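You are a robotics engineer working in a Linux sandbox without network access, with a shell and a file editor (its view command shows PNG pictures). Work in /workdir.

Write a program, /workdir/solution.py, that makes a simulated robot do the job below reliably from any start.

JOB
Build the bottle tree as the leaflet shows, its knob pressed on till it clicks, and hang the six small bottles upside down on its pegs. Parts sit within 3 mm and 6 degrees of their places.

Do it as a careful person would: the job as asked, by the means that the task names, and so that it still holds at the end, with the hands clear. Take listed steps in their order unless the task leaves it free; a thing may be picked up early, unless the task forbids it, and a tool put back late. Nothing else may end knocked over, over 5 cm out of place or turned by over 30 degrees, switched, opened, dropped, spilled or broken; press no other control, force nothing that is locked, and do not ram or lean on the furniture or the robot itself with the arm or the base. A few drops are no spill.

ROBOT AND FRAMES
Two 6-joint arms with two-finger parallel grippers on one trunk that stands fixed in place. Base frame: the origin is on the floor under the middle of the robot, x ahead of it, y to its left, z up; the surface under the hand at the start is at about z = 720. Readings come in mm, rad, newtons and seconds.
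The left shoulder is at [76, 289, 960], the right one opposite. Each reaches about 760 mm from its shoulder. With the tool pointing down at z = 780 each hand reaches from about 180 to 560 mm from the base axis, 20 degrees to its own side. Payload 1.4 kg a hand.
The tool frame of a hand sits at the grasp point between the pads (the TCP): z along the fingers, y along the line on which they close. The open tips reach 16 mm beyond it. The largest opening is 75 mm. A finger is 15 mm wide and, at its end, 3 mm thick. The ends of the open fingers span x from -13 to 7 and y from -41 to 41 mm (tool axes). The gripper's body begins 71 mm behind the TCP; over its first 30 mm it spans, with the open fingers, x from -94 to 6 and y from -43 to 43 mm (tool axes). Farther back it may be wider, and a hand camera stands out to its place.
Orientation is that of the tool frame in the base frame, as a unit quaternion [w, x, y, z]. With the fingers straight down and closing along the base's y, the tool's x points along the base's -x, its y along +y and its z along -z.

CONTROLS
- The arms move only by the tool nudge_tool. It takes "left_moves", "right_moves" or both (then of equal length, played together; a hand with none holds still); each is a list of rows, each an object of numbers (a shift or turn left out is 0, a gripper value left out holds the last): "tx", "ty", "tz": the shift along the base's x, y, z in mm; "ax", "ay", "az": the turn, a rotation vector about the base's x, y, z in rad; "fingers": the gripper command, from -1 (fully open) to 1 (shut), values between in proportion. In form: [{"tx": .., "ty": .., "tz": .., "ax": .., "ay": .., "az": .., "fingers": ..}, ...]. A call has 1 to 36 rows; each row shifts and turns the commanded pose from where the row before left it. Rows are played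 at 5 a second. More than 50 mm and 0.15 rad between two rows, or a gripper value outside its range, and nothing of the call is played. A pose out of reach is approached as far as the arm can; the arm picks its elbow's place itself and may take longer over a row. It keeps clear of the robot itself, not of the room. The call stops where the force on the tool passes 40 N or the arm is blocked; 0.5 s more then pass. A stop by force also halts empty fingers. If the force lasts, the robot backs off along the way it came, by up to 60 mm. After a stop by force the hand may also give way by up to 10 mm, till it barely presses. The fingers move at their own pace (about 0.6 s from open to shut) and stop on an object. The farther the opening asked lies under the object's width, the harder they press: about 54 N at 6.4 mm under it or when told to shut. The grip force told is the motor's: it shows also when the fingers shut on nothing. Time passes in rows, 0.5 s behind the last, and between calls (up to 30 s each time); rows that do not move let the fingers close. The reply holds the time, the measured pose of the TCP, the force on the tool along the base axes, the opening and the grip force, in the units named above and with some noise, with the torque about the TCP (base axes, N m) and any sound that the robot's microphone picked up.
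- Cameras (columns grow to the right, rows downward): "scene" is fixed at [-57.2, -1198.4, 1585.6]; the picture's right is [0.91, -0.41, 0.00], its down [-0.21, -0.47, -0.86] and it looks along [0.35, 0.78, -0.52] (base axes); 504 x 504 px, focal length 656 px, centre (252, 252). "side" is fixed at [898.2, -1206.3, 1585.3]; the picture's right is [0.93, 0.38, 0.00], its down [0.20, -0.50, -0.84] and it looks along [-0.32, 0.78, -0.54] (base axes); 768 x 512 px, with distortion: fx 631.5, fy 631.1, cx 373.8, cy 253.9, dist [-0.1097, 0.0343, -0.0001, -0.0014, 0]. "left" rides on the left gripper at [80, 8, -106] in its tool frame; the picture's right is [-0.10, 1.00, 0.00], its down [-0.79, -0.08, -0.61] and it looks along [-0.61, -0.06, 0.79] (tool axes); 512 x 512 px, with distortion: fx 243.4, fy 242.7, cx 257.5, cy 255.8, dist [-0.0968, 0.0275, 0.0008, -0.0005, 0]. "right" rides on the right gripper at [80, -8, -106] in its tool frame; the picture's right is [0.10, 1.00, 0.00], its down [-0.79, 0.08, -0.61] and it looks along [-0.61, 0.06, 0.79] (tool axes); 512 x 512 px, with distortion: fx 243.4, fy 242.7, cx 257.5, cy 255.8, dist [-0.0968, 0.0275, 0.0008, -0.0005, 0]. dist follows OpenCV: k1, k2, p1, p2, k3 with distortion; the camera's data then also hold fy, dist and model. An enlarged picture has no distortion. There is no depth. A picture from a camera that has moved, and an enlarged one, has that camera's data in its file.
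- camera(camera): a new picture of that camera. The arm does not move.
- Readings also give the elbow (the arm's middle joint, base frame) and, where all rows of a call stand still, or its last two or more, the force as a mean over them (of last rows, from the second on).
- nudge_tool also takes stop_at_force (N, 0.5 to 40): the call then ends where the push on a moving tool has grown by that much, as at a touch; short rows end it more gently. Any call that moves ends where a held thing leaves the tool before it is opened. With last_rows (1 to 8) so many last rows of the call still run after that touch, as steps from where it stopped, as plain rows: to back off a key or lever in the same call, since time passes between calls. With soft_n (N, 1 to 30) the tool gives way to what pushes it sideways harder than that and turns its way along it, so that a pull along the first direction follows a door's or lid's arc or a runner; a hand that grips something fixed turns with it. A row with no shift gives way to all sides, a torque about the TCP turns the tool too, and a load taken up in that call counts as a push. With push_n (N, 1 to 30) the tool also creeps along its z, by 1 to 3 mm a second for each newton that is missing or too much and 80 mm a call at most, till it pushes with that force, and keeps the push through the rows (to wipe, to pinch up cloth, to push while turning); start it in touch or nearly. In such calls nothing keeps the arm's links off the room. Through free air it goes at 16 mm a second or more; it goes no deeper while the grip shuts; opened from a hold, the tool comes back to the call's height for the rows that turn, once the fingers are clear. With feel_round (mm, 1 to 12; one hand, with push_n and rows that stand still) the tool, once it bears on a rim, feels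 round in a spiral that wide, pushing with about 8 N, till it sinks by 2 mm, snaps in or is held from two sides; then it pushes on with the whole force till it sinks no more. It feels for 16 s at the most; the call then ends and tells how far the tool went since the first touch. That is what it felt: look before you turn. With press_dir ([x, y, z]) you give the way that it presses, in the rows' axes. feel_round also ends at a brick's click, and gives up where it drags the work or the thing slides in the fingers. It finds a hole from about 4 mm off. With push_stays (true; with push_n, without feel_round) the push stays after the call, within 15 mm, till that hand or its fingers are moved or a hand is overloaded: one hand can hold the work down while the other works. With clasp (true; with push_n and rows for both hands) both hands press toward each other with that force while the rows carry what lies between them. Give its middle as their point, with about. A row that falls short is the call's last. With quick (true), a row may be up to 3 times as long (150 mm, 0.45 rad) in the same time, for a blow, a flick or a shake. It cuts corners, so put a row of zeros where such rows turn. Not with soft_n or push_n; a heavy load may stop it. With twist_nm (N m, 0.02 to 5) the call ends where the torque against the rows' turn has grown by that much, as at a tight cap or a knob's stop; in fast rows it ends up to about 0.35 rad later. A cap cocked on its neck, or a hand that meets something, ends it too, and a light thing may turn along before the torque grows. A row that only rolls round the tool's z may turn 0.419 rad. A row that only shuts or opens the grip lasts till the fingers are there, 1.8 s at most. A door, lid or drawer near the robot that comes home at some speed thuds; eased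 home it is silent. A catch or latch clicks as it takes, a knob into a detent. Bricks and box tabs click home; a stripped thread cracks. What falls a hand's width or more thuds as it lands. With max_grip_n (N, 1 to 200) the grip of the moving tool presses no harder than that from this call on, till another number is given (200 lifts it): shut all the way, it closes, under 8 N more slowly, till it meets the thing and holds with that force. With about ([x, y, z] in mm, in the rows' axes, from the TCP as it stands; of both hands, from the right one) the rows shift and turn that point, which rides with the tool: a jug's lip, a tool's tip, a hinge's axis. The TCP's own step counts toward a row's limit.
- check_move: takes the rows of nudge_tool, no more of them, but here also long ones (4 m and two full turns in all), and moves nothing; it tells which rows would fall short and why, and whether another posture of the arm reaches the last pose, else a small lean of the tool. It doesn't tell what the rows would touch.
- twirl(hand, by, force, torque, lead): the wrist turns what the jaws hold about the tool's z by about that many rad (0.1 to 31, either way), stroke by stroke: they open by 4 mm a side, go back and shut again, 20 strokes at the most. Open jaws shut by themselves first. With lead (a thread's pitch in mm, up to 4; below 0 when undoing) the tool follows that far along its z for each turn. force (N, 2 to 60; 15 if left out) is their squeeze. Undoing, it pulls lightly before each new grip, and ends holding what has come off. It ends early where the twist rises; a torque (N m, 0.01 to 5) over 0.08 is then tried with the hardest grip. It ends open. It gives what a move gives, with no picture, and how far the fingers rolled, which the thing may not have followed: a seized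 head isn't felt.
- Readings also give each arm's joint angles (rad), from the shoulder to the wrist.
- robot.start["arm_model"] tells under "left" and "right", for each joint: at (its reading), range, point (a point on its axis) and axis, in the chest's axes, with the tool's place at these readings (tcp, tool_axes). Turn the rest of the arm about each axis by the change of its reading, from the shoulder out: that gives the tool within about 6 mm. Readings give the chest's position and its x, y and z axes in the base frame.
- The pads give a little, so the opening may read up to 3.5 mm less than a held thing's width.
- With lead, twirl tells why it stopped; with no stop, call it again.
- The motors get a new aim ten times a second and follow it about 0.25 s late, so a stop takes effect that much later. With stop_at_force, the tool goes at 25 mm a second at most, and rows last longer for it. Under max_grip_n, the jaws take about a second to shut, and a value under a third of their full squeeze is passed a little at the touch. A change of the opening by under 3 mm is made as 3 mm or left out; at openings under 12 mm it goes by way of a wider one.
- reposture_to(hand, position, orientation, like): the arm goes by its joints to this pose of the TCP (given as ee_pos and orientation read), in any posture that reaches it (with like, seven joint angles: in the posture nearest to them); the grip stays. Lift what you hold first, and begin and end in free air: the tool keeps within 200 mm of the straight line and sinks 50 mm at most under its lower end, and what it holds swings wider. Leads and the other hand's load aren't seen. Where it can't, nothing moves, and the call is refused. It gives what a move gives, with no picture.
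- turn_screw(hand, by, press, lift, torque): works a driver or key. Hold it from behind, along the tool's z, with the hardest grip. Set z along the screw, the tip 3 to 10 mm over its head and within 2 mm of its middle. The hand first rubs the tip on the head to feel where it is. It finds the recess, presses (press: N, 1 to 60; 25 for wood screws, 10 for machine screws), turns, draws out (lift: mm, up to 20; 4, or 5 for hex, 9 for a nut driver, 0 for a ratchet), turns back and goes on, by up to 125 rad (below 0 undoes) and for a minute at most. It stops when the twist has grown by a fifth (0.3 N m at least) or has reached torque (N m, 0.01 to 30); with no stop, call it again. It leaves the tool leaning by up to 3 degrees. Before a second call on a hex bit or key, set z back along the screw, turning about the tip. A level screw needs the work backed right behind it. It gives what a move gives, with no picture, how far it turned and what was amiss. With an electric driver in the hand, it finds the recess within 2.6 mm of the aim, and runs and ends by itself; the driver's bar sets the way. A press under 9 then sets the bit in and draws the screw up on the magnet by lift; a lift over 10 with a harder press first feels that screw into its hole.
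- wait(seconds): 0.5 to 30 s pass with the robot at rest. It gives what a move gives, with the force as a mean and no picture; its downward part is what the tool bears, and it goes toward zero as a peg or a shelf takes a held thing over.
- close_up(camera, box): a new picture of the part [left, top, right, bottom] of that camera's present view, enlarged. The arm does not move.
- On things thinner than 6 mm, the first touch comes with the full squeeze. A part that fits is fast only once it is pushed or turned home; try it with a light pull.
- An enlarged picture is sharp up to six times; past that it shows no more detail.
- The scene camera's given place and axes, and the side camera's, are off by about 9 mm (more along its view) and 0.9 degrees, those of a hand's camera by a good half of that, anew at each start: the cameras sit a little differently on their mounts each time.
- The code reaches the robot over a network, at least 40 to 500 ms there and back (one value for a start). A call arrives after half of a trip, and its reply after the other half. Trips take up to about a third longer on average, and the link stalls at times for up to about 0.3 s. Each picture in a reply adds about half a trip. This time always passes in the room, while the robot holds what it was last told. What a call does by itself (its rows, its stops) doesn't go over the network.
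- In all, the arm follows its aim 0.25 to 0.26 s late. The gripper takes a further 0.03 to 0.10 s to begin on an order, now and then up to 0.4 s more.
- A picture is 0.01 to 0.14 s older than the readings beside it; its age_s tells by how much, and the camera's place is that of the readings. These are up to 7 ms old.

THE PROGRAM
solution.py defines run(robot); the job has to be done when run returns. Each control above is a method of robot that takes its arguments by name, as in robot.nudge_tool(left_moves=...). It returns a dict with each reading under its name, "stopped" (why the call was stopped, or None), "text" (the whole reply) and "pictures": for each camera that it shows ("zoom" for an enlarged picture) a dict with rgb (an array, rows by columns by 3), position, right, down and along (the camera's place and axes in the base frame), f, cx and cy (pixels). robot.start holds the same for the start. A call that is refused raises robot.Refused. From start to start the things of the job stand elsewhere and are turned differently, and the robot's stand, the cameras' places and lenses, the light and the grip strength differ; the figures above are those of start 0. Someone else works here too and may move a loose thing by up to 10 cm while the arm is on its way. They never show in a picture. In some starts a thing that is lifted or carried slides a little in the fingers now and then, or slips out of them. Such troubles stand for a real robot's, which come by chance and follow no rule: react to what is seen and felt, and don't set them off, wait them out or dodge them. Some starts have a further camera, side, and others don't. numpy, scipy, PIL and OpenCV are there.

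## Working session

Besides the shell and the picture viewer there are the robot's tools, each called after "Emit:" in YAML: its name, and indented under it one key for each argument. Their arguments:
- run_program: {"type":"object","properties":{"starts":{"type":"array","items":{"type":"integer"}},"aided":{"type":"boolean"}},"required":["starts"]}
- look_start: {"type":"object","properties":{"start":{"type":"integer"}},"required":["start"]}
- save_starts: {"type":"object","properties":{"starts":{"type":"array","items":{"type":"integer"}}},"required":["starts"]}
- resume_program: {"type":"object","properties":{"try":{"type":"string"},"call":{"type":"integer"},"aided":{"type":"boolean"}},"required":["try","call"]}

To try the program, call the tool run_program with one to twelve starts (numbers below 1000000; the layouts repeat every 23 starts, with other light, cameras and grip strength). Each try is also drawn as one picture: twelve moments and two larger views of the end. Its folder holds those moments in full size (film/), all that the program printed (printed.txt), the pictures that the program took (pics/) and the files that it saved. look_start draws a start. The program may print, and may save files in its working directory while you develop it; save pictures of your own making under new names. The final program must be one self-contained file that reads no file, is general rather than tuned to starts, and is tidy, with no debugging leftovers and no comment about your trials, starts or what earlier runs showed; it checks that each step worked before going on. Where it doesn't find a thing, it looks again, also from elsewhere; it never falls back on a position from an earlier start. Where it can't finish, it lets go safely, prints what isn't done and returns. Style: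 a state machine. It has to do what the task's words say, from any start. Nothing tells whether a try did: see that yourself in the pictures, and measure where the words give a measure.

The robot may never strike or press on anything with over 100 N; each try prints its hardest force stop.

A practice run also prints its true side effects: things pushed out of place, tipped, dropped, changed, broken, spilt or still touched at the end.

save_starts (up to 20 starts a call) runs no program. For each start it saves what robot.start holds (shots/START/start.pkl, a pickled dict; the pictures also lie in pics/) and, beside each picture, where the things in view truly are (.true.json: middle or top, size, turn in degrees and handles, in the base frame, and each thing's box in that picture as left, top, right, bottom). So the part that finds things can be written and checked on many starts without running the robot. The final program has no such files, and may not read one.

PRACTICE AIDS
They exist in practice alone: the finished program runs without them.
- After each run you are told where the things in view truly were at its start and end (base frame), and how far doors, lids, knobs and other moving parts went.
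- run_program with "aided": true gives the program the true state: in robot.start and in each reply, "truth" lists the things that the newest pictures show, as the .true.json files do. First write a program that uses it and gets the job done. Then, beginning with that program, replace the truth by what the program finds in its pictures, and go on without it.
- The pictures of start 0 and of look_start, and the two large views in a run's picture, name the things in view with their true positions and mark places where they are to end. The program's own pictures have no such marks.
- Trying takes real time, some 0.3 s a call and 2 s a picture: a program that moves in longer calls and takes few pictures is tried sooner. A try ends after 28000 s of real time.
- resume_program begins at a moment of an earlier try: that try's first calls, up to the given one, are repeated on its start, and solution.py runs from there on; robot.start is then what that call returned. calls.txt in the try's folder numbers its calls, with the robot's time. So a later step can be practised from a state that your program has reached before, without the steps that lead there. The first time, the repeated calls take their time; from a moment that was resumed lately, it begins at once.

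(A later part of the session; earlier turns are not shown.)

```bash
cd /workdir; cat src/0_*.py 2>/dev/null; cat src/1_*.py src/2_*.py src/3_*.py
```

```text
"""Builds the bottle tree as its leaflet shows and hangs the six bottles on its pegs.

The arms and cameras are not where they are read to be, so one Kalman filter holds their errors
together with the poses of all things, and every picture is matched against models of the parts.
A state machine works through the leaflet on top of that. Lengths are in mm, angles in rad.
"""
from dataclasses import dataclass, replace

import cv2
import numpy as np
from scipy.linalg import block_diag
from scipy.sparse.csgraph import dijkstra
from scipy.spatial import ConvexHull
from scipy.spatial.transform import Rotation

# ------------------------------------------------------------------------------------- geometry

TABLE = 720.0
UP = np.array([0.0, 0.0, 1.0])
DEG = np.pi / 180


def norm(v):
    return np.linalg.norm(v, axis=-1)


def unit(v):
    v = np.asarray(v, float)
    return v / np.maximum(norm(v), 1e-12)[..., None]


def wrap(angle, period=2 * np.pi):
    return (angle + period / 2) % period - period / 2


def ramp(value, low, high):
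    return np.clip((value - low) / (high - low), 0, 1)


def pose(axes=np.eye(3), place=(0, 0, 0)):
    """4 x 4 poses; like most of this section it takes whole arrays of them."""
    axes, place = np.asarray(axes, float), np.asarray(place, float)
    T = np.zeros(np.broadcast_shapes(axes.shape[:-2], place.shape[:-1]) + (4, 4))
    T[..., :3, :3], T[..., :3, 3], T[..., 3, 3] = axes, place, 1
    return T


def shift(x=0.0, y=0.0, z=0.0):
    return pose(place=np.stack(np.broadcast_arrays(x, y, z), -1))


def spin(axis, angle):
    """Turn about axis 0, 1 or 2."""
    angle = np.asarray(angle, float)
    T = np.zeros(angle.shape + (4, 4))
    i, j = (axis + 1) % 3, (axis + 2) % 3
    T[..., axis, axis] = T[..., 3, 3] = 1
    T[..., i, i] = T[..., j, j] = np.cos(angle)
    T[..., j, i], T[..., i, j] = np.sin(angle), -np.sin(angle)
    return T


def inverse(T):
    axes = np.swapaxes(T[..., :3, :3], -1, -2)
    return pose(axes, -(axes @ T[..., :3, 3:])[..., 0])


def carry(T, points):
    """Points of the frame T, given in the frame around it."""
    place = T[..., None, :3, 3] if T.ndim > 2 else T[:3, 3]
    return np.asarray(points, float) @ np.swapaxes(T[..., :3, :3], -1, -2) + place


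def pose_of_step(step):
    """A step is a shift and a rotation vector."""
    return pose(Rotation.from_rotvec(step[..., 3:]).as_matrix(), step[..., :3])


def step_of_pose(T):
    return np.concatenate([T[..., :3, 3], Rotation.from_matrix(T[..., :3, :3]).as_rotvec()], -1)


def adjoint(T):
    """Takes a small step in the frame T to the same motion in the frame around it."""
    axes = T[:3, :3]
    return np.block([[axes, np.cross(T[:3, 3], axes.T).T], [np.zeros((3, 3)), axes]])


def angle_between(a, b):
    return np.arccos(np.clip((unit(a) * unit(b)).sum(-1), -1, 1))


def yaw_of(T):
    return np.arctan2(T[..., 1, 0], T[..., 0, 0])


def spread(*sigmas):
    """Covariance of independent errors."""
    return np.diag(np.square(np.hstack(sigmas).astype(float)))


FLIP = spin(0, np.pi)

# ----------------------------------------------------------------------------------- kinematics

SIDE = {'left': 1.0, 'right': -1.0}
OTHER = {'left': 'right', 'right': 'left'}
SHOULDER = {hand: np.array([60.0, 300.0 * side, 960.0]) for hand, side in SIDE.items()}
SHOULDER_LINK, UPPER_ARM, WRIST_LINK = 20.0, 264.0, 74.0
FOREARM = np.array([245.0, 0.0, 60.0])
WRIST_TO_TCP = np.array([44.0, 0.0, 166.3])
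TOOL = spin(1, np.pi / 2) @ shift(*WRIST_TO_TCP)
JOINT_AXES = (2, 1, 1, 1, 2, 0)
JOINT_LOW = np.array([-2.58, -1.535, -1.2, -1.535, -1.535, -2.059])
JOINT_HIGH = np.array([2.58, 2.059, 1.483, 1.535, 1.535, 2.059])
LINK_MASSES = ((0.0, (0, 0, 0)), (1.2, (0, 0, 132)), (1.0, (130, 0, 55)), (0.45, (60, 0, 50)),
               (0.35, (20, 0, 0)), (0.75, (81, 0, -9)))


def link_frames(hand, q):
    """The frames behind each of the six joints."""
    q = np.asarray(q, float)
    places = (SHOULDER[hand], (SHOULDER_LINK, 0, 0), (0, 0, UPPER_ARM), FOREARM,
              (WRIST_LINK, 0, 0), (0, 0, 0))
    frames = [np.eye(4)]
    for joint, (axis, place) in enumerate(zip(JOINT_AXES, places)):
        link = spin(axis, q[..., joint])
        link[..., :3, 3] = place
        frames.append(frames[-1] @ link)
    return frames[1:]


def tool_pose(hand, q):
    return link_frames(hand, q)[-1] @ TOOL


def joints_for(hand, T):
    """Joint angles for tool poses, and the room they leave (below zero: out of reach)."""
    wrist = T[..., :3, 3] - T[..., :3, :3] @ WRIST_TO_TCP - SHOULDER[hand]
    base = np.arctan2(wrist[..., 1], wrist[..., 0])
    M = spin(2, -base)[..., :3, :3] @ T[..., :3, :3] @ TOOL[:3, :3].T
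    pitch = np.arctan2(-M[..., 2, 0], M[..., 0, 0])
    out = norm(wrist[..., :2]) - SHOULDER_LINK - WRIST_LINK * np.cos(pitch)
    high = wrist[..., 2] + WRIST_LINK * np.sin(pitch)
    fore = norm(FOREARM)
    stretch = (out ** 2 + high ** 2 - UPPER_ARM ** 2 - fore ** 2) / (2 * UPPER_ARM * fore)
    bend = np.arccos(np.clip(stretch, -1, 1))
    lift = np.arctan2(out, high) - np.arctan2(fore * np.sin(bend), UPPER_ARM + fore * np.cos(bend))
    elbow = bend - np.arctan2(FOREARM[0], FOREARM[2])
    q = np.stack([base, lift, elbow, pitch - lift - elbow, np.arcsin(np.clip(M[..., 1, 0], -1, 1)),
                  np.arctan2(-M[..., 1, 2], M[..., 1, 1])], -1)
    return q, np.minimum(np.minimum(q - JOINT_LOW, JOINT_HIGH - q).min(-1), bend - 0.25)


def joint_steps(hand, q):
    """Columns: the motion that each joint gives the tool, as a small step in the base frame."""
    frames = link_frames(hand, q)
    axes = np.array([frame[:3, axis] for frame, axis in zip(frames, JOINT_AXES)])
    return np.vstack([np.cross([frame[:3, 3] for frame in frames], axes).T, axes.T])


def gravity_torques(hand, q, load):
    """N m at the joints, with a load in kg between the fingers."""
    frames, steps = link_frames(hand, q), joint_steps(hand, q)
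    weights = [(link, mass, carry(frames[link], middle))
               for link, (mass, middle) in enumerate(LINK_MASSES)]
    weights.append((5, load, (frames[5] @ TOOL)[:3, 3]))
    return sum(-0.00981 * mass * (np.r_[UP, np.cross(place, UP)] @ steps) * (np.arange(6) <= link)
               for link, mass, place in weights)


def read_pose(hand, reply):
    w, x, y, z = reply[hand + '_orientation']
    return pose(Rotation.from_quat([x, y, z, w]).as_matrix(), reply[hand + '_ee_pos'])

# --------------------------------------------------------------------------------------- shapes

SAMPLE = 0.5


def sampled(length):
    """Fractions along a line, and for each the widest spacing in mm at which it is used."""
    count = max(int(length / SAMPLE), 1)
    index = np.arange(count) + 4096 - count // 2
    return (np.arange(count) + 0.5) / count, SAMPLE * np.minimum(index & -index, 64)


def pass_by(origin, points, centres):
    """How closely the rays from the origin to the points pass the centres."""
    rays, centres = points - origin, np.atleast_2d(centres) - origin
    along, lengths = rays @ centres.T, (rays ** 2).sum(1)[:, None]
    part = np.clip(along / lengths, 0, 1)
    return np.sqrt(np.abs((centres ** 2).sum(1) - 2 * part * along + part ** 2 * lengths))


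class Shape:
    """A part in its own frame: its outline for the cameras and its solids for the planner.

    lathes: (frame, profile of radius and height, indices of the corners that show as creases).
    hulls: corners of convex pieces. wires: (start, end, normals of the two faces, shows as crease).
    solids: cylinders and rings (frame, outer radius, inner radius, bottom, top).
    period: the turn about z after which it looks the same; 0 if it is round.
    """

    def __init__(self, name, colour, lathes=(), hulls=(), wires=(), solids=(), period=0.0):
        self.name, self.colour, self.period = name, colour, period
        self.edges, self.flanks, self.cones = [], [], []
        for lathe in lathes:
            self.add_lathe(*lathe)
        for start, end, first, second, crease in wires:
            start, line = np.asarray(start, float), np.subtract(end, start)
            part, spacing = sampled(norm(line))
            self.add_edge(start + np.outer(part, line), unit(line), unit(first), unit(second),
                          True, crease, spacing)
        self.edges = np.vstack(self.edges or [np.zeros((0, 15))])
        self.flanks = np.vstack(self.flanks or [np.zeros((0, 11))])
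        self.cones = np.reshape(self.cones, (-1, 9))
        self.hulls = [ConvexHull(corners).equations for corners in hulls]
        self.solids = np.reshape([[*carry(frame, UP * (low + high) / 2), *frame[:3, 2],
                                   (outer - inner) / 2, (outer + inner) / 2, (high - low) / 2]
                                  for frame, outer, inner, low, high in solids], (-1, 9))
        corners = np.vstack([self.edges[:, :3], *hulls])
        self.middle = (corners.min(0) + corners.max(0)) / 2
        self.radius = norm(corners - self.middle).max()

    def add_edge(self, points, tangents, first, second, convex, crease, spacing):
        edge = np.zeros((len(points), 15))
        edge[:, :3], edge[:, 3:6], edge[:, 6:9], edge[:, 9:12] = points, tangents, first, second
        edge[:, 12], edge[:, 13], edge[:, 14] = convex, crease, spacing
        self.edges.append(edge)

    def add_lathe(self, frame, profile, creases):
        profile, axis = np.array(profile, float), frame[:3, 2]
        lines = np.diff(profile, axis=0)
        normals = unit(lines[:, ::-1] * [1, -1])
        for k, ((radius, height), line, normal) in enumerate(zip(profile, lines, normals)):
            rise = line[1] or 0.01
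            self.cones.append([*carry(frame, UP * height), *axis * np.sign(rise), radius,
                               line[0] / abs(rise), abs(rise)])
            if normal[0] > 0.05:
                part, spacing = sampled(norm(line))
                flank = np.zeros((len(part), 11))
                flank[:, :3] = carry(frame, np.outer(height + part * line[1], UP))
                flank[:, 3:6], flank[:, 6], flank[:, 7:9] = axis, radius + part * line[0], normal
                flank[:, 9] = spacing
                self.flanks += [flank + side * np.eye(11)[10] for side in (-1, 1)]
            if k and radius:
                part, spacing = sampled(2 * np.pi * radius)
                out = (frame @ spin(2, 2 * np.pi * part))[:, :3, 0]
                before = normals[k - 1]
                self.add_edge(carry(frame, UP * height) + radius * out, np.cross(axis, out),
                              before[0] * out + before[1] * axis, normal[0] * out + normal[1] * axis,
                              before[0] * normal[1] > before[1] * normal[0], k in creases, spacing)

    def outline(self, eye, spacing):
        """Points, tangents and normals of the lines that face the eye, and which are silhouettes.

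        spacing is the angle between points, seen from the eye.
        """
        edges = self.edges[self.edges[:, 14] >= spacing * norm(self.edges[:, :3] - eye)]
        first, second = [(edges[:, k:k + 3] * (eye - edges[:, :3])).sum(1) > 0 for k in (6, 9)]
        rim = (first != second) & (edges[:, 12] > 0)
        shown = rim | (first & second & (edges[:, 13] > 0))
        edges, rim = edges[shown], rim[shown]

        flanks = self.flanks[self.flanks[:, 9] >= spacing * norm(self.flanks[:, :3] - eye)]
        centre, axis, radius, outward, upward, _, side = np.split(flanks, (3, 6, 7, 8, 9, 10), 1)
        above = ((eye - centre) * axis).sum(1, keepdims=True)
        towards = eye - centre - above * axis
        cosine = (radius - upward / outward * above) / (norm(towards)[:, None] + 1e-9)
        out = cosine * unit(towards) + side * np.sqrt(np.abs(1 - cosine ** 2)) * np.cross(axis, unit(towards))
        exists = np.abs(cosine[:, 0]) < 1
        return (np.vstack([edges[:, :3], (centre + radius * out)[exists]]),
                np.vstack([edges[:, 3:6], (outward * axis - upward * out)[exists]]),
                np.vstack([unit(edges[:, 6:9] + edges[:, 9:12]), (outward * out + upward * axis)[exists]]),
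                np.r_[rim, np.ones(exists.sum(), bool)])

    def hides(self, eye, points):
        """Which of the points lie behind this shape, seen from the eye."""
        hidden = pass_by(eye, points, self.middle)[:, 0] < self.radius
        if not hidden.any():
            return hidden
        rays = points[hidden] - eye
        start, axis = eye - self.cones[:, :3], self.cones[:, 3:6]
        radius, slope, length = self.cones[:, 6:].T
        height, climb = (start * axis).sum(1), rays @ axis.T
        radius = radius + slope * height
        a = (rays ** 2).sum(1)[:, None] - (1 + slope ** 2) * climb ** 2 + 1e-9
        b = rays @ start.T - climb * (height + slope * radius)
        square = b * b - a * ((start ** 2).sum(1) - height ** 2 - radius ** 2)
        hit = np.zeros(len(rays), bool)
        for side in (-1, 1):
            part = (side * np.sqrt(np.abs(square)) - b) / a
            level = height + part * climb
            hit |= ((square > 0) & (part > 0) & (part < 1) & (level > 0) & (level < length)).any(1)
        for planes in self.hulls:
            rate = rays @ planes[:, :3].T + 1e-12
            part = -(planes[:, :3] @ eye + planes[:, 3]) / rate
            hit |= np.where(rate < 0, part, 0).max(1) < np.where(rate > 0, part, 1).min(1).clip(max=1)
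        hidden[hidden] = hit
        return hidden


class Balls:
    """Rows of centre and radius that stand for the arms, which only ever hide things."""

    def __init__(self, balls):
        self.balls = balls

    def hides(self, eye, points):
        return (pass_by(eye, points, self.balls[:, :3]) < self.balls[:, 3]).any(1)


def prism(corners, bottom, top):
    """Hull and wires of an upright prism whose corners run anticlockwise."""
    corners = np.c_[corners, np.zeros(len(corners))]
    ends = np.roll(corners, -1, 0)
    normals = np.cross(ends - corners, UP)
    wires = []
    for start, end, before, normal in zip(corners, ends, np.roll(normals, 1, 0), normals):
        wires += [(start + UP * bottom, start + UP * top, before, normal, False),
                  (start + UP * top, end + UP * top, normal, UP, True),
                  (start + UP * bottom, end + UP * bottom, normal, -UP, False)]
    return {'hulls': [np.vstack([corners + UP * bottom, corners + UP * top])], 'wires': wires}


def sockets_at(height):
    return [spin(2, k * 120 * DEG) @ shift(48.5, 0, height) @ spin(1, 38 * DEG) for k in range(3)]


HERE = np.eye(4)
COLUMN, COLUMN_TOP, TIER_TOP = 24.0, 110.0, 85.0
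PEG_RADIUS, PEG_LENGTH, SOCKET_DEPTH = 7.5, 115.0, 28.0
BOTTLE_LENGTH = 160.0
FOOT_SOCKETS, TIER_SOCKETS = sockets_at(73.3), sockets_at(66.0)
SOCKET = [(0, -58), (10, -58), (13.3, -31), (13.3, -0.8), (12.5, 0), (8.6, 0), (7.6, -1),
          (7.6, -SOCKET_DEPTH), (0, -SOCKET_DEPTH)], (3, 6)
SPIGOT = [carry(spin(2, k * 120 * DEG), (7.6, side * 8.6, 0))[:2] for k in range(3) for side in (-1, 1)]
HOLES = [shift(x, y, 8) for x in (-50, 0, 50) for y in (-25, 25)]

FOOT = Shape(
    'foot', 'red', period=120 * DEG, **prism(SPIGOT, COLUMN_TOP, 128),
    lathes=[(HERE, [(0, 0), (119, 0), (129.3, 22), (126.3, 22), (116, 5), (40, 5), (COLUMN, 16),
                    (COLUMN, COLUMN_TOP - 1.2), (COLUMN - 1.2, COLUMN_TOP), (0, COLUMN_TOP)], (7,))]
    + [(socket, *SOCKET) for socket in FOOT_SOCKETS],
    solids=[(HERE, 120, -120, 0, 5), (HERE, 130, 117, 0, 22), (HERE, 36, -36, 0, 12),
            (HERE, COLUMN, -COLUMN, 0, COLUMN_TOP), (HERE, 12, -12, COLUMN_TOP, 130)]
    + [(socket, 13.5, -13.5, -45, 0) for socket in FOOT_SOCKETS])
TIER = Shape(
    'upper tier', 'red', period=120 * DEG,
    lathes=[(HERE, [(0, 0), (COLUMN - 1, 0), (COLUMN, 1), (COLUMN, TIER_TOP - 1.2), (COLUMN - 1.2, TIER_TOP),
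                    (9, TIER_TOP), (9, 95.5), (7.5, 97), (0, 97)], (3, 6))]
    + [(socket, *SOCKET) for socket in TIER_SOCKETS],
    solids=[(HERE, COLUMN, -COLUMN, 0, TIER_TOP), (HERE, 9, -9, TIER_TOP, 97)]
    + [(socket, 13.5, -13.5, -45, 0) for socket in TIER_SOCKETS])
KNOB = Shape(
    'knob', 'white',
    lathes=[(HERE, [(0, 0), (15, 0), (12.6, 20), (20, 24), (20, 31), (19.3, 33), (17.8, 34.8), (15.4, 36), (0, 36)], ())],
    solids=[(HERE, 15, -15, 0, 22), (HERE, 20, -20, 22, 36)])
PEG = Shape(
    'peg', 'white',
    lathes=[(HERE, [(0, 0), (5, 0), (PEG_RADIUS, 4), (PEG_RADIUS, PEG_LENGTH - 4), (5, PEG_LENGTH),
                    (0, PEG_LENGTH)], ())],
    solids=[(HERE, PEG_RADIUS, -PEG_RADIUS, 0, PEG_LENGTH)])
BOTTLE = Shape(
    'bottle', 'green',
    lathes=[(HERE, [(0, 0), (24.5, 0), (26.5, 2), (26.5, 80), (12.8, 108), (12.8, 153), (13.7, 155),
                    (13.7, 158.5), (12.5, BOTTLE_LENGTH), (0, BOTTLE_LENGTH)], ())],
    solids=[(HERE, 26.5, -26.5, 0, 84), (HERE, 22, -22, 84, 96), (HERE, 17, -17, 96, 106),
            (HERE, 13.5, -13.5, 106, BOTTLE_LENGTH)])
HOLDER = Shape(
    'peg holder', 'brown', period=180 * DEG, **prism([(70, -45), (70, 45), (-70, 45), (-70, -45)], 0, 40),
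    solids=[(shift(x, 0, 0), 45, -45, 0, 40) for x in (-25, 25)]
    + [(shift(x, y, 0), 18, -18, 0, 40) for x in (-56, 0, 56) for y in (-31, 31)])

OPEN = 74.9
FINGER_BACK = np.array([(5.5, 0, 16), (5.5, 2.6, 16), (6.4, 4.2, 4), (7.4, 5.6, -10), (8.4, 10.1, -25),
                        (9.5, 15.3, -40), (10.4, 19.4, -52), (10.9, 19.9, -60)])
FINGER_HEEL = np.array([(5.5, 0, 16), (-5.4, 0, 16.3), (-17.2, 0, 3), (-25.7, 0, -10), (-37, 0, -28)])
FINGERS = {side: Shape('finger', 'black', hulls=[(1, side, 1) * np.vstack(
    [FINGER_BACK[[1, 5]], FINGER_HEEL, [(x, y, -66) for x in (11, -70) for y in (0, 21)]])]) for side in (-1, 1)}
OPEN_FINGERS = Shape('open fingers', 'black', wires=[
    (*(line[k:k + 2] + (0, OPEN / 2, 0)) * (1, side, 1), np.multiply(front, (1, side, 1)),
     np.multiply(back, (1, side, 1)), False)
    for line, front, back in ((FINGER_BACK, (1, 0, -0.1), (0, 0.6, 1)), (FINGER_HEEL, (0, -1, 0), (-0.5, 0, 1)))
    for k in range(len(line) - 1) for side in (-1, 1)])
PALM = Shape('palm', 'black', hulls=[[(x, y, z) for x in (8, -94) for y in (-45, 45) for z in (-59, -200)]])
FINGER_BALLS = np.array([(x, y, z, radius) for z, y, radius, row in (
    (14.5, 1.3, 1.7, (4, -4)), (8, 1.8, 2.2, (4, -3, -10)), (0, 2.3, 2.7, (4, -6, -16)), (-9, 2.8, 3.3, (4, -9, -22)),
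    (-19, 4, 5, (3, -12, -27)), (-30, 6, 7, (2, -16, -34)), (-43, 9, 9, (1, -18, -37, -54)),
    (-57, 12, 12, (0, -21, -42, -63, -84))) for x in row])
PALM_BALLS = np.array([(x, y, -78, 15) for x in (-6, -31, -57, -82) for y in (-31, 0, 31)]
                      + [(-44, 0, z, 31) for z in (-108, -135, -162, -182)] + [(-80, 0, -100, 14)]
                      + [(x, 0, -120, 9) for x in (-5, 15, 35, 55)] + [(72, 0, -119, 13), (88, 0, -117, 23)])
LINK_BALLS = {1: np.array([(0, 0, 130, 38), (0, 0, 200, 38), (0, 0, 264, 45)]),
              2: np.array([(0, 0, 50, 45), (50, 0, 60, 35), (100, 0, 60, 33), (150, 0, 60, 33),
                           (195, 0, 60, 35), (245, 0, 60, 43)]),
              3: np.array([(35, 0, 55, 28), (74, 0, 50, 33), (74, 0, 72, 33)])}


def carry_balls(T, balls):
    centres = carry(T, balls[:, :3])
    return np.concatenate([centres, np.broadcast_to(balls[:, 3:], centres.shape[:-1] + (1,))], -1)


def hand_balls(opening):
    """The hand in its tool frame, fingers first."""
    return np.vstack([(FINGER_BALLS + (0, opening / 2, 0, 0)) * (1, side, 1, 1) for side in (-1, 1)]
                     + [PALM_BALLS])


def arm_balls(hand, q, tool_balls):
    frames = link_frames(hand, q)
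    return np.concatenate([carry_balls(frames[link], balls) for link, balls in LINK_BALLS.items()]
                          + [carry_balls(frames[5] @ TOOL, tool_balls)], -2)


def carry_solids(T, solids):
    return np.hstack([carry(T, solids[:, :3]), solids[:, 3:6] @ T[:3, :3].T, solids[:, 6:]])


def distances(points, solids):
    """Signed distance of each point from the nearest of the solids."""
    centres, axes = solids[:, :3], solids[:, 3:6]
    along = points @ axes.T - (centres * axes).sum(1)
    square = (points ** 2).sum(-1)[..., None] - 2 * points @ centres.T + (centres ** 2).sum(1)
    across = np.abs(np.sqrt(np.abs(square - along ** 2)) - solids[:, 7]) - solids[:, 6]
    along = np.abs(along) - solids[:, 8]
    return (np.maximum(along, across).clip(max=0) + np.hypot(along.clip(0), across.clip(0))).min(-1)

# --------------------------------------------------------------------------------------- belief

@dataclass(frozen=True)
class Posture:
    """An arm as read: joint angles, the way each joint last went, opening in mm and load in kg."""
    q: np.ndarray
    sense: np.ndarray
    opening: float
    load: float = 0.0


@dataclass(eq=False)
class Body:
    """A thing or a camera. Its pose is local to its parent: the room (None), a hand or a body."""
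    shape: Shape
    local: np.ndarray
    parent: object
    slot: slice
    known: bool = False
    misses: int = 0


JOINT_OFFSET = [0.04] * 6
JOINT_SAG = [1e-5, 0.003, 0.003, 0.005, 0.004, 0.004]
JOINT_LASH = [0.002, 0.0007, 0.0007, 0.0007, 0.0015, 0.0015]
JOINT_SLACK = np.array([0.0015, 0.0015, 0.0015, 0.002, 0.0025, 0.0025])


class Belief:
    """Kalman filter over the errors of the joints and the poses of all bodies.

    A joint's error is an offset, a sag under its torque, a backlash and a slack that is
    forgotten as the arm moves on. A body's error is a small step in its own frame.
    """

    def __init__(self, postures):
        self.cov = np.zeros((0, 0))
        self.bodies = []
        self.errors = {hand: np.zeros(24) for hand in SIDE}
        self.slots = {hand: self.grow(spread(JOINT_OFFSET, JOINT_SAG, JOINT_LASH, JOINT_SLACK))
                      for hand in SIDE}
        self.postures = dict(postures)
        self.terms, self.joints, self.tools = {}, {}, {}
        self.visit(postures)

    def grow(self, cov):
        first = len(self.cov)
        self.cov = block_diag(self.cov, cov) if first else cov
        return slice(first, len(self.cov))

    def add(self, shape, local, cov, parent=None):
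        self.bodies.append(Body(shape, local, parent, self.grow(cov)))
        return self.bodies[-1]

    def things(self, *shapes):
        return [body for body in self.bodies if body.known and (not shapes or body.shape in shapes)]

    @staticmethod
    def error_terms(hand, posture):
        torques = gravity_torques(hand, posture.q, posture.load)
        return np.hstack([np.eye(6), np.diag(torques), np.diag(posture.sense), np.eye(6)])

    def visit(self, postures):
        """The arms now stand like this."""
        for hand, posture in postures.items():
            moved = np.abs(posture.q - self.postures[hand].q)
            self.forget_slack(hand, np.exp(-moved / 0.3 - moved.max() / 1.0))
            self.terms[hand] = self.error_terms(hand, posture)
        self.postures = dict(postures)
        self.correct(np.zeros(len(self.cov)))

    def forget_slack(self, hand, kept, size=1.0):
        slack = np.arange(self.slots[hand].stop - 6, self.slots[hand].stop)
        self.errors[hand][18:] *= kept
        self.cov[slack] *= kept[:, None]
        self.cov[:, slack] *= kept
        self.cov[slack, slack] += (1 - kept ** 2) * (size * JOINT_SLACK) ** 2

    def correct(self, change):
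        for hand in SIDE:
            self.errors[hand] += change[self.slots[hand]]
            self.joints[hand] = self.postures[hand].q + self.terms[hand] @ self.errors[hand]
            self.tools[hand] = tool_pose(hand, self.joints[hand])
        if self.bodies and change.any():
            steps = pose_of_step(np.array([change[body.slot] for body in self.bodies]))
            for body, step in zip(self.bodies, steps):
                body.local = body.local @ step

    def pose(self, node):
        if isinstance(node, Body):
            return self.pose(node.parent) @ node.local
        return self.tools[node] if node else HERE

    def motion(self, node):
        """How the errors move a node, as small steps in the base frame."""
        if isinstance(node, Body):
            motion = self.motion(node.parent)
            motion[:, node.slot] = adjoint(self.pose(node))
            return motion
        motion = np.zeros((6, len(self.cov)))
        if node:
            motion[:, self.slots[node]] = joint_steps(node, self.joints[node]) @ self.terms[node]
        return motion

    def relation(self, frame, node):
        """The pose of a node in the frame of another, and how the errors change it."""
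        T = self.pose(node)
        return inverse(self.pose(frame)) @ T, adjoint(inverse(T)) @ (self.motion(node) - self.motion(frame))

    def doubt(self, frame, node):
        effect = self.relation(frame, node)[1]
        return effect @ self.cov @ effect.T

    def fuse(self, frame, node, T, information, pull=np.zeros(6)):
        """Takes in a measure of node in frame, whose cost is a parabola in the step from T."""
        total = np.zeros(len(self.cov))
        for _ in range(3):
            now, effect = self.relation(frame, node)
            shared = self.cov @ effect.T
            gain = shared @ np.linalg.inv(np.eye(6) + information @ effect @ shared)
            change = gain @ (pull - information @ (step_of_pose(inverse(T) @ now) - effect @ total))
            self.correct(change - total)
            total = change
        self.cov -= gain @ information @ shared.T
        self.cov = (self.cov + self.cov.T) / 2

    def loosen(self, body, cov):
        self.cov[body.slot, body.slot] += cov

    def attach(self, body, parent):
        """The body stays where it is and moves with a new parent from now on."""
        body.local, effect = self.relation(parent, body)
        body.parent = parent
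        self.cov[body.slot] = effect @ self.cov
        self.cov[:, body.slot] = self.cov @ effect.T

    def put(self, body, parent, local, cov):
        """Forgets where the body was."""
        body.parent, body.local, body.known, body.misses = parent, local, True, 0
        self.cov[body.slot] = 0
        self.cov[:, body.slot] = 0
        self.loosen(body, cov)

    def rides_on(self, body, node):
        return body is node or body.parent == node or (isinstance(body.parent, Body)
                                                       and self.rides_on(body.parent, node))

    def riders(self, node):
        return [body for body in self.things() if self.rides_on(body, node)]

    def held(self, hand):
        return next((body for body in self.things() if body.parent == hand), None)
```

```bash
cd /workdir; cat src/4_*.py src/5_*.py
```

```text
# --------------------------------------------------------------------------------------- vision

def picture_pose(picture):
    axes = np.column_stack([picture['right'], picture['down'], picture['along']])
    return pose(Rotation.from_matrix(axes).as_matrix(), picture['position'])


def sample(image, pixels):
    pixels = pixels.astype(np.float32)
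    return cv2.remap(image, pixels[..., 0], pixels[..., 1], cv2.INTER_LINEAR,
                     borderMode=cv2.BORDER_REPLICATE)


class View:
    """One picture, with its colours taken relative to the grey of the table."""

    def __init__(self, camera, picture, postures, grey=None):
        self.camera, self.postures = camera, postures
        self.focal = np.array([picture['f'], picture.get('fy', picture['f'])], float)
        self.centre = np.array([picture['cx'], picture['cy']], float) - 0.5
        self.lens = np.zeros(5) if picture.get('dist') is None else np.array(picture['dist'], float)
        self.rgb = np.asarray(picture['rgb'])[..., :3]
        self.size = np.array(self.rgb.shape[1::-1])
        self.grey = self.table_grey(picture_pose(picture)) if grey is None else grey
        self.cache = {}

    def table_grey(self, T):
        table = np.mgrid[320:700:8, -450:450:8, TABLE:TABLE + 1].reshape(3, -1).T
        table = carry(inverse(T), table)
        colours = sample(self.rgb, self.pixels(table[self.shows(table)])[None])[0].astype(float)
        colours = colours[colours.min(1) > 0.7 * colours.max(1)]
        return np.median(colours[colours.sum(1) > 0.6 * np.percentile(colours.sum(1), 80)], 0)

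    def pixels(self, points):
        depth = np.maximum(points[..., 2], 1e-3)
        x, y = points[..., 0] / depth, points[..., 1] / depth
        k1, k2, p1, p2, k3 = self.lens
        r = x * x + y * y
        scale = 1 + r * (k1 + r * (k2 + r * k3)) + 2 * p1 * y + 2 * p2 * x
        return np.stack([x * scale + p2 * r, y * scale + p1 * r], -1) * self.focal + self.centre

    def rays(self, pixels):
        flat = cv2.undistortPoints(((pixels - self.centre) / self.focal)[:, None], np.eye(3), self.lens)
        return np.c_[flat[:, 0], np.ones(len(flat))]

    def shows(self, points):
        pixels = self.pixels(points)
        return ((points[..., 2] > 20) & (norm(points[..., :2]) < 1.9 * points[..., 2])
                & ((pixels > 3) & (pixels < self.size - 4)).all(-1))

    def layers(self, colour):
        """The smoothed picture, with a fourth layer that tells how much a pixel has that colour."""
        if colour not in self.cache:
            image = cv2.GaussianBlur(self.rgb / self.grey.astype(np.float32), (0, 0), 0.7)
            red, green, blue = cv2.split(image)
            total = red + green + blue + 0.2
            redness = (red - np.maximum(green, blue)) / total
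            if colour == 'red':
                share = ramp(redness, 0.12, 0.32)
            elif colour == 'green':
                share = ramp((green - np.maximum(red, blue)) / total, 0.01, 0.09)
            elif colour == 'brown':
                share = ramp((red - blue) / total, 0.04, 0.12) * ramp(redness, 0.28, 0.18)
            elif colour == 'white':
                share = ramp(np.minimum(green, blue), 0.7, 1.4)
            else:
                share = ramp(total, 2.6, 1.2)
            self.cache[colour] = np.dstack([image, share]).astype(np.float32)
        return self.cache[colour]

    def directions(self, colour, blur):
        """At a coarse scale: the way edges run, and the way the colour grows."""
        if (colour, blur) not in self.cache:
            image = cv2.GaussianBlur(self.layers(colour), (0, 0), blur)
            dx, dy = [cv2.Sobel(image, cv2.CV_32F, *order, scale=blur / 8) for order in ((1, 0), (0, 1))]
            xx, yy, xy = [np.einsum('ijk,ijk->ij', a[..., :3], b[..., :3]) for a, b in ((dx, dx), (dy, dy), (dx, dy))]
            weight = 1 / (xx + yy + 0.03 ** 2)
            self.cache[colour, blur] = np.dstack([(xx - yy) * weight, 2 * xy * weight,
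                                                  2.5 * dx[..., 3], 2.5 * dy[..., 3]])
        return self.cache[colour, blur]


def hidden(points, blockers):
    """Which points, given in the camera's frame, lie behind one of the (shape, pose) pairs."""
    result = np.zeros(len(points), bool)
    for shape, T in blockers:
        back = inverse(T)
        result |= shape.hides(back[:3, 3], carry(back, points))
    return result


class Outline:
    """The visible lines of a shape that stands at T in the camera's frame, as points in the picture."""

    def __init__(self, view, shape, T, blockers):
        self.view, self.shape = view, shape
        eye, focal = inverse(T)[:3, 3], view.focal[0]
        spacing = np.clip(focal * shape.radius / norm(shape.middle - eye) / 18, 1.2, 3.5)
        points, tangents, normals, rim = shape.outline(eye, spacing / focal)
        keep = view.shows(carry(T, points))
        keep[keep] = ~shape.hides(eye, (points + 0.3 * normals)[keep])
        self.possible = keep.sum()
        points, tangents, normals, rim = points[keep], tangents[keep], normals[keep], rim[keep]
        seen = carry(T, points)
        out = unit(np.cross(tangents, points - eye))
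        out = (out * np.where((out * normals).sum(1) < 0, -1, 1)[:, None]) @ T[:3, :3].T
        margin = out * (3 * seen[:, 2:] / focal + 0.5)
        keep = ~hidden(np.vstack([seen + margin, seen - margin]), blockers).reshape(2, -1).any(0)
        alike = [(other, place) for other, place in blockers if getattr(other, 'colour', '') == shape.colour]
        self.plain = (rim & ~hidden(3 * (seen + 0.6 * margin), alike + [(shape, T)]))[keep]
        points, tangents, seen, out = points[keep], tangents[keep], seen[keep], out[keep]
        self.points, self.count = points, len(points)
        self.pixels = view.pixels(seen)
        self.scale = focal / norm(seen)
        rates = np.stack([view.pixels(seen + 0.01 * axis) - self.pixels for axis in np.eye(3)], -1) / 0.01
        self.along = unit((rates @ (tangents @ T[:3, :3].T)[..., None])[..., 0])
        self.out = self.along[:, ::-1] * (1, -1)
        self.out *= np.sign(np.einsum('ij,ijk,ik->i', self.out, rates, out))[:, None]
        rates = rates @ T[:3, :3]
        self.rates = np.concatenate([rates, np.cross(points[:, None], rates)], -1)
        self.outward_rates = np.einsum('ij,ijk->ik', self.out, self.rates)

    def doubt(self, cov):
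        """How far off the lines may be, in pixels."""
        return np.sqrt(((self.outward_rates @ cov) * self.outward_rates).sum(1).mean())

    def scores(self, steps, blur):
        """How well the lines would lie on edges after each of the steps."""
        some = slice(None, None, max(self.count // 110, 1))
        (x, y), plain = self.out[some].T, self.plain[some]
        wanted = np.stack([x * x - y * y, 2 * x * y, -x * plain, -y * plain], 1)
        pixels = self.pixels[some] + (self.rates[some] @ steps.T).transpose(2, 0, 1)
        found = sample(self.view.directions(self.shape.colour, blur), pixels)
        return found.reshape(len(steps), -1) @ wanted.ravel() / len(wanted)

    def edges(self, reach):
        """For each point: how far outward the best edge lies, its contrast, and the colour inside."""
        offsets = np.arange(-reach - 1, reach + 1.1, 0.5)
        lines = self.pixels[:, None] + offsets[:, None] * self.out[:, None]
        layers = self.view.layers(self.shape.colour)
        before, at, after = [sample(layers, lines + side * self.along[:, None]) for side in (-1.5, 0, 1.5)]
        profile = (before + at + after) / 3
        slope = profile[:, 2:] - profile[:, :-2]
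        steep = norm(slope[..., :3])
        crossing = norm((after - before)[:, 2:-2, :3]) / 3
        contrast = (steep[:, 1:-1] - crossing).clip(0) / (0.4 + norm(profile[:, 2:-2, :3]))
        peak = (steep[:, 1:-1] > steep[:, :-2]) & (steep[:, 1:-1] >= steep[:, 2:])
        favour = 1 + np.clip(-6 * slope[:, 1:-1, 3], -0.7, 1.0) * self.plain[:, None]
        merit = peak * np.sqrt(contrast) * favour * np.exp(-(offsets[2:-2] / reach) ** 2)
        rows, best = np.arange(self.count), merit.argmax(1)
        a, b, c = [steep[rows, best + k] for k in range(3)]
        offset = offsets[best + 2] + 0.25 * (a - c) / np.minimum(a - 2 * b + c, -1e-9) * peak[rows, best]
        return offset, contrast[rows, best] * peak[rows, best], profile[:, 1, 3]


@dataclass
class Match:
    """A shape fitted to one picture: its pose, the cost around it, and how well it fits."""
    T: np.ndarray
    information: np.ndarray
    pull: np.ndarray
    quality: float
    colour: float
    weight: float
    surprise: float


FEWEST_POINTS = 14
DRAWS = np.random.default_rng(0).standard_normal((1500, 6))


def search_widely(shape, cov, sights):
    """A step that puts a shape's outline near its edges, by rounds of ever closer trials.

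    sights: for each view the pose in which the shape is expected there, and what may hide it.
    """
    values, vectors = np.linalg.eigh(cov)
    root = vectors * np.sqrt(values.clip(0))
    draws = np.zeros((1, 6))
    for width in 1.3 * 0.45 ** np.arange(7):
        best = draws[0]
        outlines = [Outline(view, shape, T @ pose_of_step(root @ best), blockers) for view, T, blockers in sights]
        doubts = {outline: width * outline.doubt(cov) for outline in outlines if outline.count >= FEWEST_POINTS}
        if max(doubts.values(), default=0) < 1.3:
            break
        draws, scores = np.vstack([draws, np.resize(draws, DRAWS.shape) + width * DRAWS]), []
        for outline, doubt in doubts.items():
            blur = min(0.3 * doubt, 0.12 * shape.radius * outline.scale.mean())
            scores.append(outline.scores((draws - best) @ root.T, 2 ** int(np.clip(np.log2(blur) + 0.5, 0, 3))))
        scores = np.average(scores, 0, [min(outline.count, 60) for outline in doubts])
        draws = draws[np.argsort(0.004 * (draws ** 2).sum(1) - scores)[:12]]
    return root @ draws[0]


def match(view, shape, T, cov, blockers):
    """Fits a shape expected at T, give or take cov; None if too little of it is in view."""
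    step = np.r_[search_widely(shape, cov, [(view, T, blockers)]), 0]
    prior = block_diag(cov, 0.3 ** 2)
    for reach in (5, 3, 2.5):
        start, fitted = step, T @ pose_of_step(step[:6])
        outline = Outline(view, shape, fitted, blockers)
        if outline.count < FEWEST_POINTS:
            return None
        offset, contrast, colour = outline.edges(reach)
        rates = np.c_[outline.outward_rates, outline.plain]
        offset = offset - rates[:, 6] * start[6]
        noise = np.hypot(0.45, 0.12 * outline.scale)
        trust = ramp(contrast, 0.012, 0.07) / noise ** 2 * min(1, 60 / outline.count)
        for _ in range(4):
            miss = offset - rates @ (step - start)
            weights = trust / (1 + (miss / (0.8 * reach * noise)) ** 2) ** 2
            information, pull = (rates.T * weights) @ rates, rates.T @ (weights * offset)
            force = np.linalg.solve(np.eye(7) + information @ prior, pull + information @ start)
            step = prior @ force
    good = ramp(contrast, 0.012, 0.03) * ramp(np.abs(offset - rates @ (step - start)) / noise, 3.0, 1.5)
    share = np.where(outline.plain, 1.0, 0.25)
    to_middle = adjoint(pose(fitted[:3, :3].T, shape.middle))
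    depth = norm(carry(fitted, shape.middle))
    across = np.hypot(0.12, 0.2 * depth / view.focal[0])
    model = block_diag(to_middle @ spread(across, across, 0.003 * depth, [0.003] * 3) @ to_middle.T, prior[6, 6])
    soften = np.linalg.inv(np.eye(7) + information @ model)
    return Match(fitted, (soften @ information)[:6, :6], (soften @ (pull + information[:, 6] * start[6]))[:6],
                 good @ share / share.sum(), colour @ outline.plain / max(outline.plain.sum(), 1),
                 share.sum(), float(force[:6] @ step[:6]))


GRID = 4.0
GRID_X, GRID_Y = np.arange(170, 900, GRID), np.arange(-760, 760, GRID)


def scan(evidence, shape, rest):
    """Likely poses on the table of a shape that rests so, best first.

    evidence: for each view its pose and a mask of the pixels that nothing known accounts for.
    """
    solids = carry_solids(rest, shape.solids)
    reach = int((shape.radius + norm(carry(rest, shape.middle)[:2]) + 20) / GRID)
    around = np.mgrid[-reach:reach + 1, -reach:reach + 1].transpose(1, 2, 0) * GRID
    upright = abs(rest[2, 2]) > 0.99
    yaws = np.arange(0, (shape.period if upright else 2 * np.pi) or 0.01, 12 * DEG)
    top = (solids[:, 2] + np.abs(solids[:, 5]) * solids[:, 8]
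           + norm(solids[:, 3:5]) * (solids[:, 6] + solids[:, 7])).max()
    levels = int(np.clip(top / 14, 2, 7))
    sums = np.zeros((len(yaws), 2, len(GRID_X), len(GRID_Y), 2), np.float32)
    sizes = np.zeros((len(yaws), 2))
    for height in (np.arange(levels) + 0.5) * top / levels:
        plane = np.stack(np.broadcast_arrays(GRID_X[:, None], GRID_Y, TABLE + height), -1)
        votes = np.zeros(plane.shape[:2] + (2,), np.float32)
        for view, T, free in evidence:
            seen = carry(inverse(T), plane).astype(np.float32)
            layers = np.dstack([view.layers(shape.colour)[..., 3] * free, free])
            votes += sample(layers, view.pixels(seen)) * view.shows(seen)[..., None]
        cut = np.dstack([around, np.full(around.shape[:2], height)])
        for k, yaw in enumerate(yaws):
            gap = distances(carry(spin(2, -yaw), cut), solids)
            for side, kernel in enumerate([gap < 0, (gap > 7) & (gap < 18)]):
                sums[k, side] += cv2.filter2D(votes, -1, kernel.astype(np.float32), borderType=cv2.BORDER_CONSTANT)
                sizes[k, side] += kernel.sum()
    seen = sums[..., 1] / sizes[..., None, None]
    shares = sums[..., 0] / (sums[..., 1] + 1)
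    scores = (shares[:, 0] - shares[:, 1]) * seen.min(1) / (seen.min(1) + 0.6)
    best = scores.max(0).astype(np.float32)
    peaks = np.argwhere((best == cv2.dilate(best, np.ones((7, 7)))) & (best > 0.04))
    return [(best[i, j], shift(GRID_X[i], GRID_Y[j], TABLE) @ spin(2, yaws[scores[:, i, j].argmax()]) @ rest)
            for i, j in sorted(peaks, key=lambda peak: -best[tuple(peak)])]
HAND_CAMERA_DOUBT = spread(2.5, 2.5, 6.5, 0.007, 0.007, 0.005)
FIXED_CAMERA_DOUBT = spread(5, 5, 12, 0.012, 0.012, 0.01)
GOOD_FIT, POOR_FIT, NO_FIT = 0.7, 0.45, 0.3


def table_doubt(shape, T, across, yaw):
    """Doubt about a thing that rests on the table at T, in its own frame."""
    upright = T[2, 2] > 0.99
    give = (0.2, 0.001) if upright else (2.0, 0.04)
    to_body = adjoint(pose(T[:3, :3].T, shape.middle * (0, 0, 1)))
    turn = yaw if shape.period or not upright else 0.001
    return to_body @ spread(across, across, give[0], give[1], give[1], turn) @ to_body.T


def grip_doubt(part, slide, turn):
    """Doubt about a part between the pads, in its own frame: it can slide and turn in their plane."""
    to_part = adjoint(inverse(part.local))
    return to_part @ spread(slide, slide / 12, slide, turn / 12, turn, turn / 12) @ to_part.T


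class Eyes:
    """Takes pictures and keeps the belief in line with them."""

    def __init__(self, robot, arms):
        self.robot, self.arms, self.belief = robot, arms, arms.belief
        self.cameras, self.mounts, self.wide = {}, {}, {}
        for name, picture in robot.start['pictures'].items():
            if name in SIDE:
                self.mounts[name] = inverse(read_pose(name, robot.start)) @ picture_pose(picture)
                self.cameras[name] = self.belief.add(None, self.mounts[name], HAND_CAMERA_DOUBT, name)
            else:
                self.cameras[name] = self.belief.add(None, picture_pose(picture), FIXED_CAMERA_DOUBT)
            self.wide[name] = View(name, picture, arms.postures())
        self.fixed = [name for name in self.cameras if name not in SIDE]

    def view_of(self, name, picture):
        postures = self.arms.postures()
        if name in SIDE:
            q = joints_for(name, picture_pose(picture) @ inverse(self.mounts[name]))[0]
            postures[name] = replace(postures[name], q=q)
        return View(name, picture, postures, self.wide[name].grey)

    def picture(self, name):
        return self.view_of(name, self.robot.camera(camera=name)['pictures'][name])

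    def close_up(self, name, points, margin):
        """An enlarged picture of the points and so many mm around them; None if they are not in view."""
        wide = self.wide[name]
        seen = carry(inverse(self.belief.pose(self.cameras[name])), np.atleast_2d(points))
        seen = seen[wide.shows(seen)]
        if not len(seen):
            return None
        pixels = wide.pixels(seen)
        half = np.ptp(pixels, axis=0).max() / 2 + margin * wide.focal[0] / norm(seen).min()
        half = np.clip(half, wide.size[1] / 12, wide.size[1] / 2 - 2)
        middle = np.clip((pixels.min(0) + pixels.max(0)) / 2, half + 1, wide.size - half - 1)
        box = [int(edge) for edge in np.r_[middle - half, middle + half]]
        return self.view_of(name, self.robot.close_up(camera=name, box=box)['pictures']['zoom'])

    def blockers(self, view, without=None):
        belief = self.belief
        found = [(body.shape, belief.pose(body)) for body in belief.things() if body is not without]
        for hand, tool in belief.tools.items():
            half = view.postures[hand].opening / 2
            found += [(FINGERS[side], tool @ shift(y=side * half)) for side in (-1, 1)] + [(PALM, tool)]
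            camera = PALM_BALLS[PALM_BALLS[:, 0] > (200 if hand == view.camera else 0)]
            found.append((Balls(arm_balls(hand, belief.joints[hand], camera)), HERE))
        back = inverse(belief.pose(self.cameras[view.camera]))
        return [(shape, back @ T) for shape, T in found]

    def sight(self, view, body):
        """The view, where it should show a thing, and what may hide that."""
        self.belief.visit(view.postures)
        return view, self.belief.relation(self.cameras[view.camera], body)[0], self.blockers(view, body)

    def match_body(self, view, body, extra=0):
        _, T, blockers = self.sight(view, body)
        return match(view, body.shape, T, self.belief.doubt(self.cameras[view.camera], body) + extra, blockers)

    def take_in(self, view, body, fit):
        self.belief.fuse(self.cameras[view.camera], body, fit.T, fit.information, fit.pull)

    def match_fingers(self, view):
        """The open fingers in a hand's own picture tell how its camera sits."""
        camera = self.cameras[view.camera]
        fit = match(view, OPEN_FINGERS, inverse(camera.local), self.belief.doubt(camera, view.camera), [])
        if fit and fit.quality > GOOD_FIT:
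            self.belief.fuse(camera, view.camera, fit.T, fit.information, fit.pull)

    def wander(self, body):
        """How a thing may have moved a little without the robot's knowing."""
        if body.parent is None:
            return table_doubt(body.shape, body.local, 9, 0.08)
        return grip_doubt(body, 6, 0.1) if body.parent in SIDE else spread(0.5, 0.5, 8, 0.015, 0.015, 0.015)

    def observe(self, view, bodies, restless=()):
        """Corrects the belief by a picture; tells for each body that is in view whether it was there.

        A restless body that does not fit where it is believed to be is sought around that place.
        """
        result = {}
        for body in bodies if view else ():
            fit = self.match_body(view, body)
            if fit is None:
                continue
            if body in restless and (fit.quality < 0.85 or fit.surprise > 16):
                moved = self.match_body(view, body, self.wander(body))
                if moved and moved.quality > POOR_FIT + 0.15 and (
                        moved.quality - fit.quality + 0.006 * (fit.surprise - moved.surprise) > 0.12):
                    self.belief.loosen(body, self.wander(body))
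                    fit = moved
            if fit.quality > POOR_FIT and fit.surprise < 45:
                self.take_in(view, body, fit)
                body.misses = 0
            elif fit.weight > 25 and (fit.quality < NO_FIT or body.shape is not PEG):
                body.misses += 1
            result[body] = fit
        self.arms.report()
        return result

    def look(self, camera, *restless):
        """A whole picture, in which the loose things and these may have moved."""
        things = self.belief.things()
        return self.observe(self.picture(camera), things,
                            [*restless, *(body for body in things if body.parent is None)])

    def look_closely(self, camera, points, margin, bodies, restless=()):
        return self.observe(self.close_up(camera, points, margin), bodies, restless)

    def unexplained(self, view):
        """The view's pose, and a mask of its pixels that show neither the robot nor a known thing."""
        self.belief.visit(view.postures)
        columns, rows = view.size // 4
        pixels = (np.mgrid[:rows, :columns].reshape(2, -1).T[:, ::-1] + 0.5) * view.size / (columns, rows) - 0.5
        free = ~hidden(5000 * view.rays(pixels), self.blockers(view)).reshape(rows, columns)
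        free = cv2.resize(free.astype(np.float32), tuple(int(side) for side in view.size))
        return view, self.belief.pose(self.cameras[view.camera]), cv2.erode(free, np.ones((3, 3)))

    def is_free(self, shape, T):
        others = [carry_solids(self.belief.pose(body), body.shape.solids) for body in self.belief.things()]
        middles, halves = shape.solids[:, :3], shape.solids[:, 3:6] * shape.solids[:, 8:]
        core = carry(T, np.vstack([middles - 0.7 * halves, middles, middles + 0.7 * halves]))
        return not others or distances(core, np.vstack(others)).min() > 0.7 * shape.solids[:, 6].min()

    def best_yaw(self, shape, fits):
        """The turn about z that explains the fitted views best."""
        yaws = np.arange(-shape.period / 2, shape.period / 2, 5 * DEG)
        scores = np.zeros(len(yaws))
        for view, fit, blockers in fits:
            outlines = [Outline(view, shape, fit.T @ spin(2, yaw), blockers) for yaw in yaws]
            scores += [line.count and line.scores(np.zeros((1, 6)), 1)[0] * fit.weight for line in outlines]
        return yaws[scores.argmax()]

    def fits(self, body, views):
        return [(view, fit, self.blockers(view, body)) for view in views if (fit := self.match_body(view, body))]

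    @staticmethod
    def agreement(fits):
        """Quality and colour of the fits in several views, taken together."""
        weights = np.array([min(fit.weight, 60) for _, fit, _ in fits] + [8])
        return weights @ ([(fit.quality, fit.colour) for _, fit, _ in fits] + [(0, 0)]) / weights.sum()

    def settle(self, body, views):
        """If all the views fit a thing better a little way off, believes it to be there."""
        before, doubt = body.local, self.wander(body)
        quality = self.agreement(fits := self.fits(body, views))[0]
        if fits and min(fit.quality - fit.surprise / 200 for _, fit, _ in fits) < 0.8:
            body.local = before @ pose_of_step(search_widely(body.shape, doubt, [self.sight(view, body) for view in views]))
            if self.agreement(self.fits(body, views))[0] > max(quality + 0.04, POOR_FIT):
                self.belief.loosen(body, doubt / 16)
            else:
                body.local = before
        self.arms.report()

    def confirm(self, body, views):
        """Whether the views show a thing about where it is believed to be; None if they cannot see there."""
        self.settle(body, views)
        for view in views:
            self.observe(view, [body])
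        quality, colour = self.agreement(fits := self.fits(body, views))
        self.arms.report()
        if not fits:
            return None
        return quality > NO_FIT if body.shape is PEG else quality > POOR_FIT and colour > 0.3

    def find(self, body, views, rests=(HERE,)):
        """Seeks a thing all over the table, in what the views show besides the known things."""
        belief, shape = self.belief, body.shape
        riders = [rider for rider in belief.riders(body) if rider is not body]
        before = body.parent, body.local, body.known
        for absent in (body, *riders):
            absent.known = False
        evidence = [self.unexplained(view) for view in views]
        places = sorted((place for rest in rests for place in scan(evidence, shape, rest)[:8]),
                        key=lambda place: -place[0])
        found = any(self.try_place(body, T, views) for _, T in places[:10])
        for rider in riders:
            rider.known = True
        if not found:
            body.parent, body.local, body.known = before
        elif riders:
            self.settle_turn(body, riders, views)
        self.arms.report()
        return found

    def try_place(self, body, T, views):
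        shape = body.shape
        if not self.is_free(shape, T):
            return False
        doubt = table_doubt(shape, T, 12 if shape is FOOT else 5, 0.1)
        self.belief.put(body, None, T, doubt)
        fits = self.fits(body, views)
        quality, colour = self.agreement(fits)
        body.known = quality > 0.55 and colour > 0.4
        if body.known:
            if shape in (FOOT, TIER) and T[2, 2] > 0.99:
                self.belief.put(body, None, T @ spin(2, self.best_yaw(shape, fits)), doubt)
            for view in views:
                self.observe(view, [body])
        return body.known

    def settle_turn(self, body, riders, views):
        """Of the turns in which a thing looks the same, takes the one that fits what it carries."""
        start, scores = body.local, {}
        for turn in np.arange(0, 2 * np.pi - 0.01, body.shape.period):
            body.local = start @ spin(2, turn)
            scores[turn] = sum(self.agreement(self.fits(rider, views))[0] for rider in riders)
        T = start @ spin(2, max(scores, key=scores.get))
        self.belief.put(body, None, T, table_doubt(body.shape, T, 3, 0.03))
        for view in views:
            self.observe(view, [body])
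```

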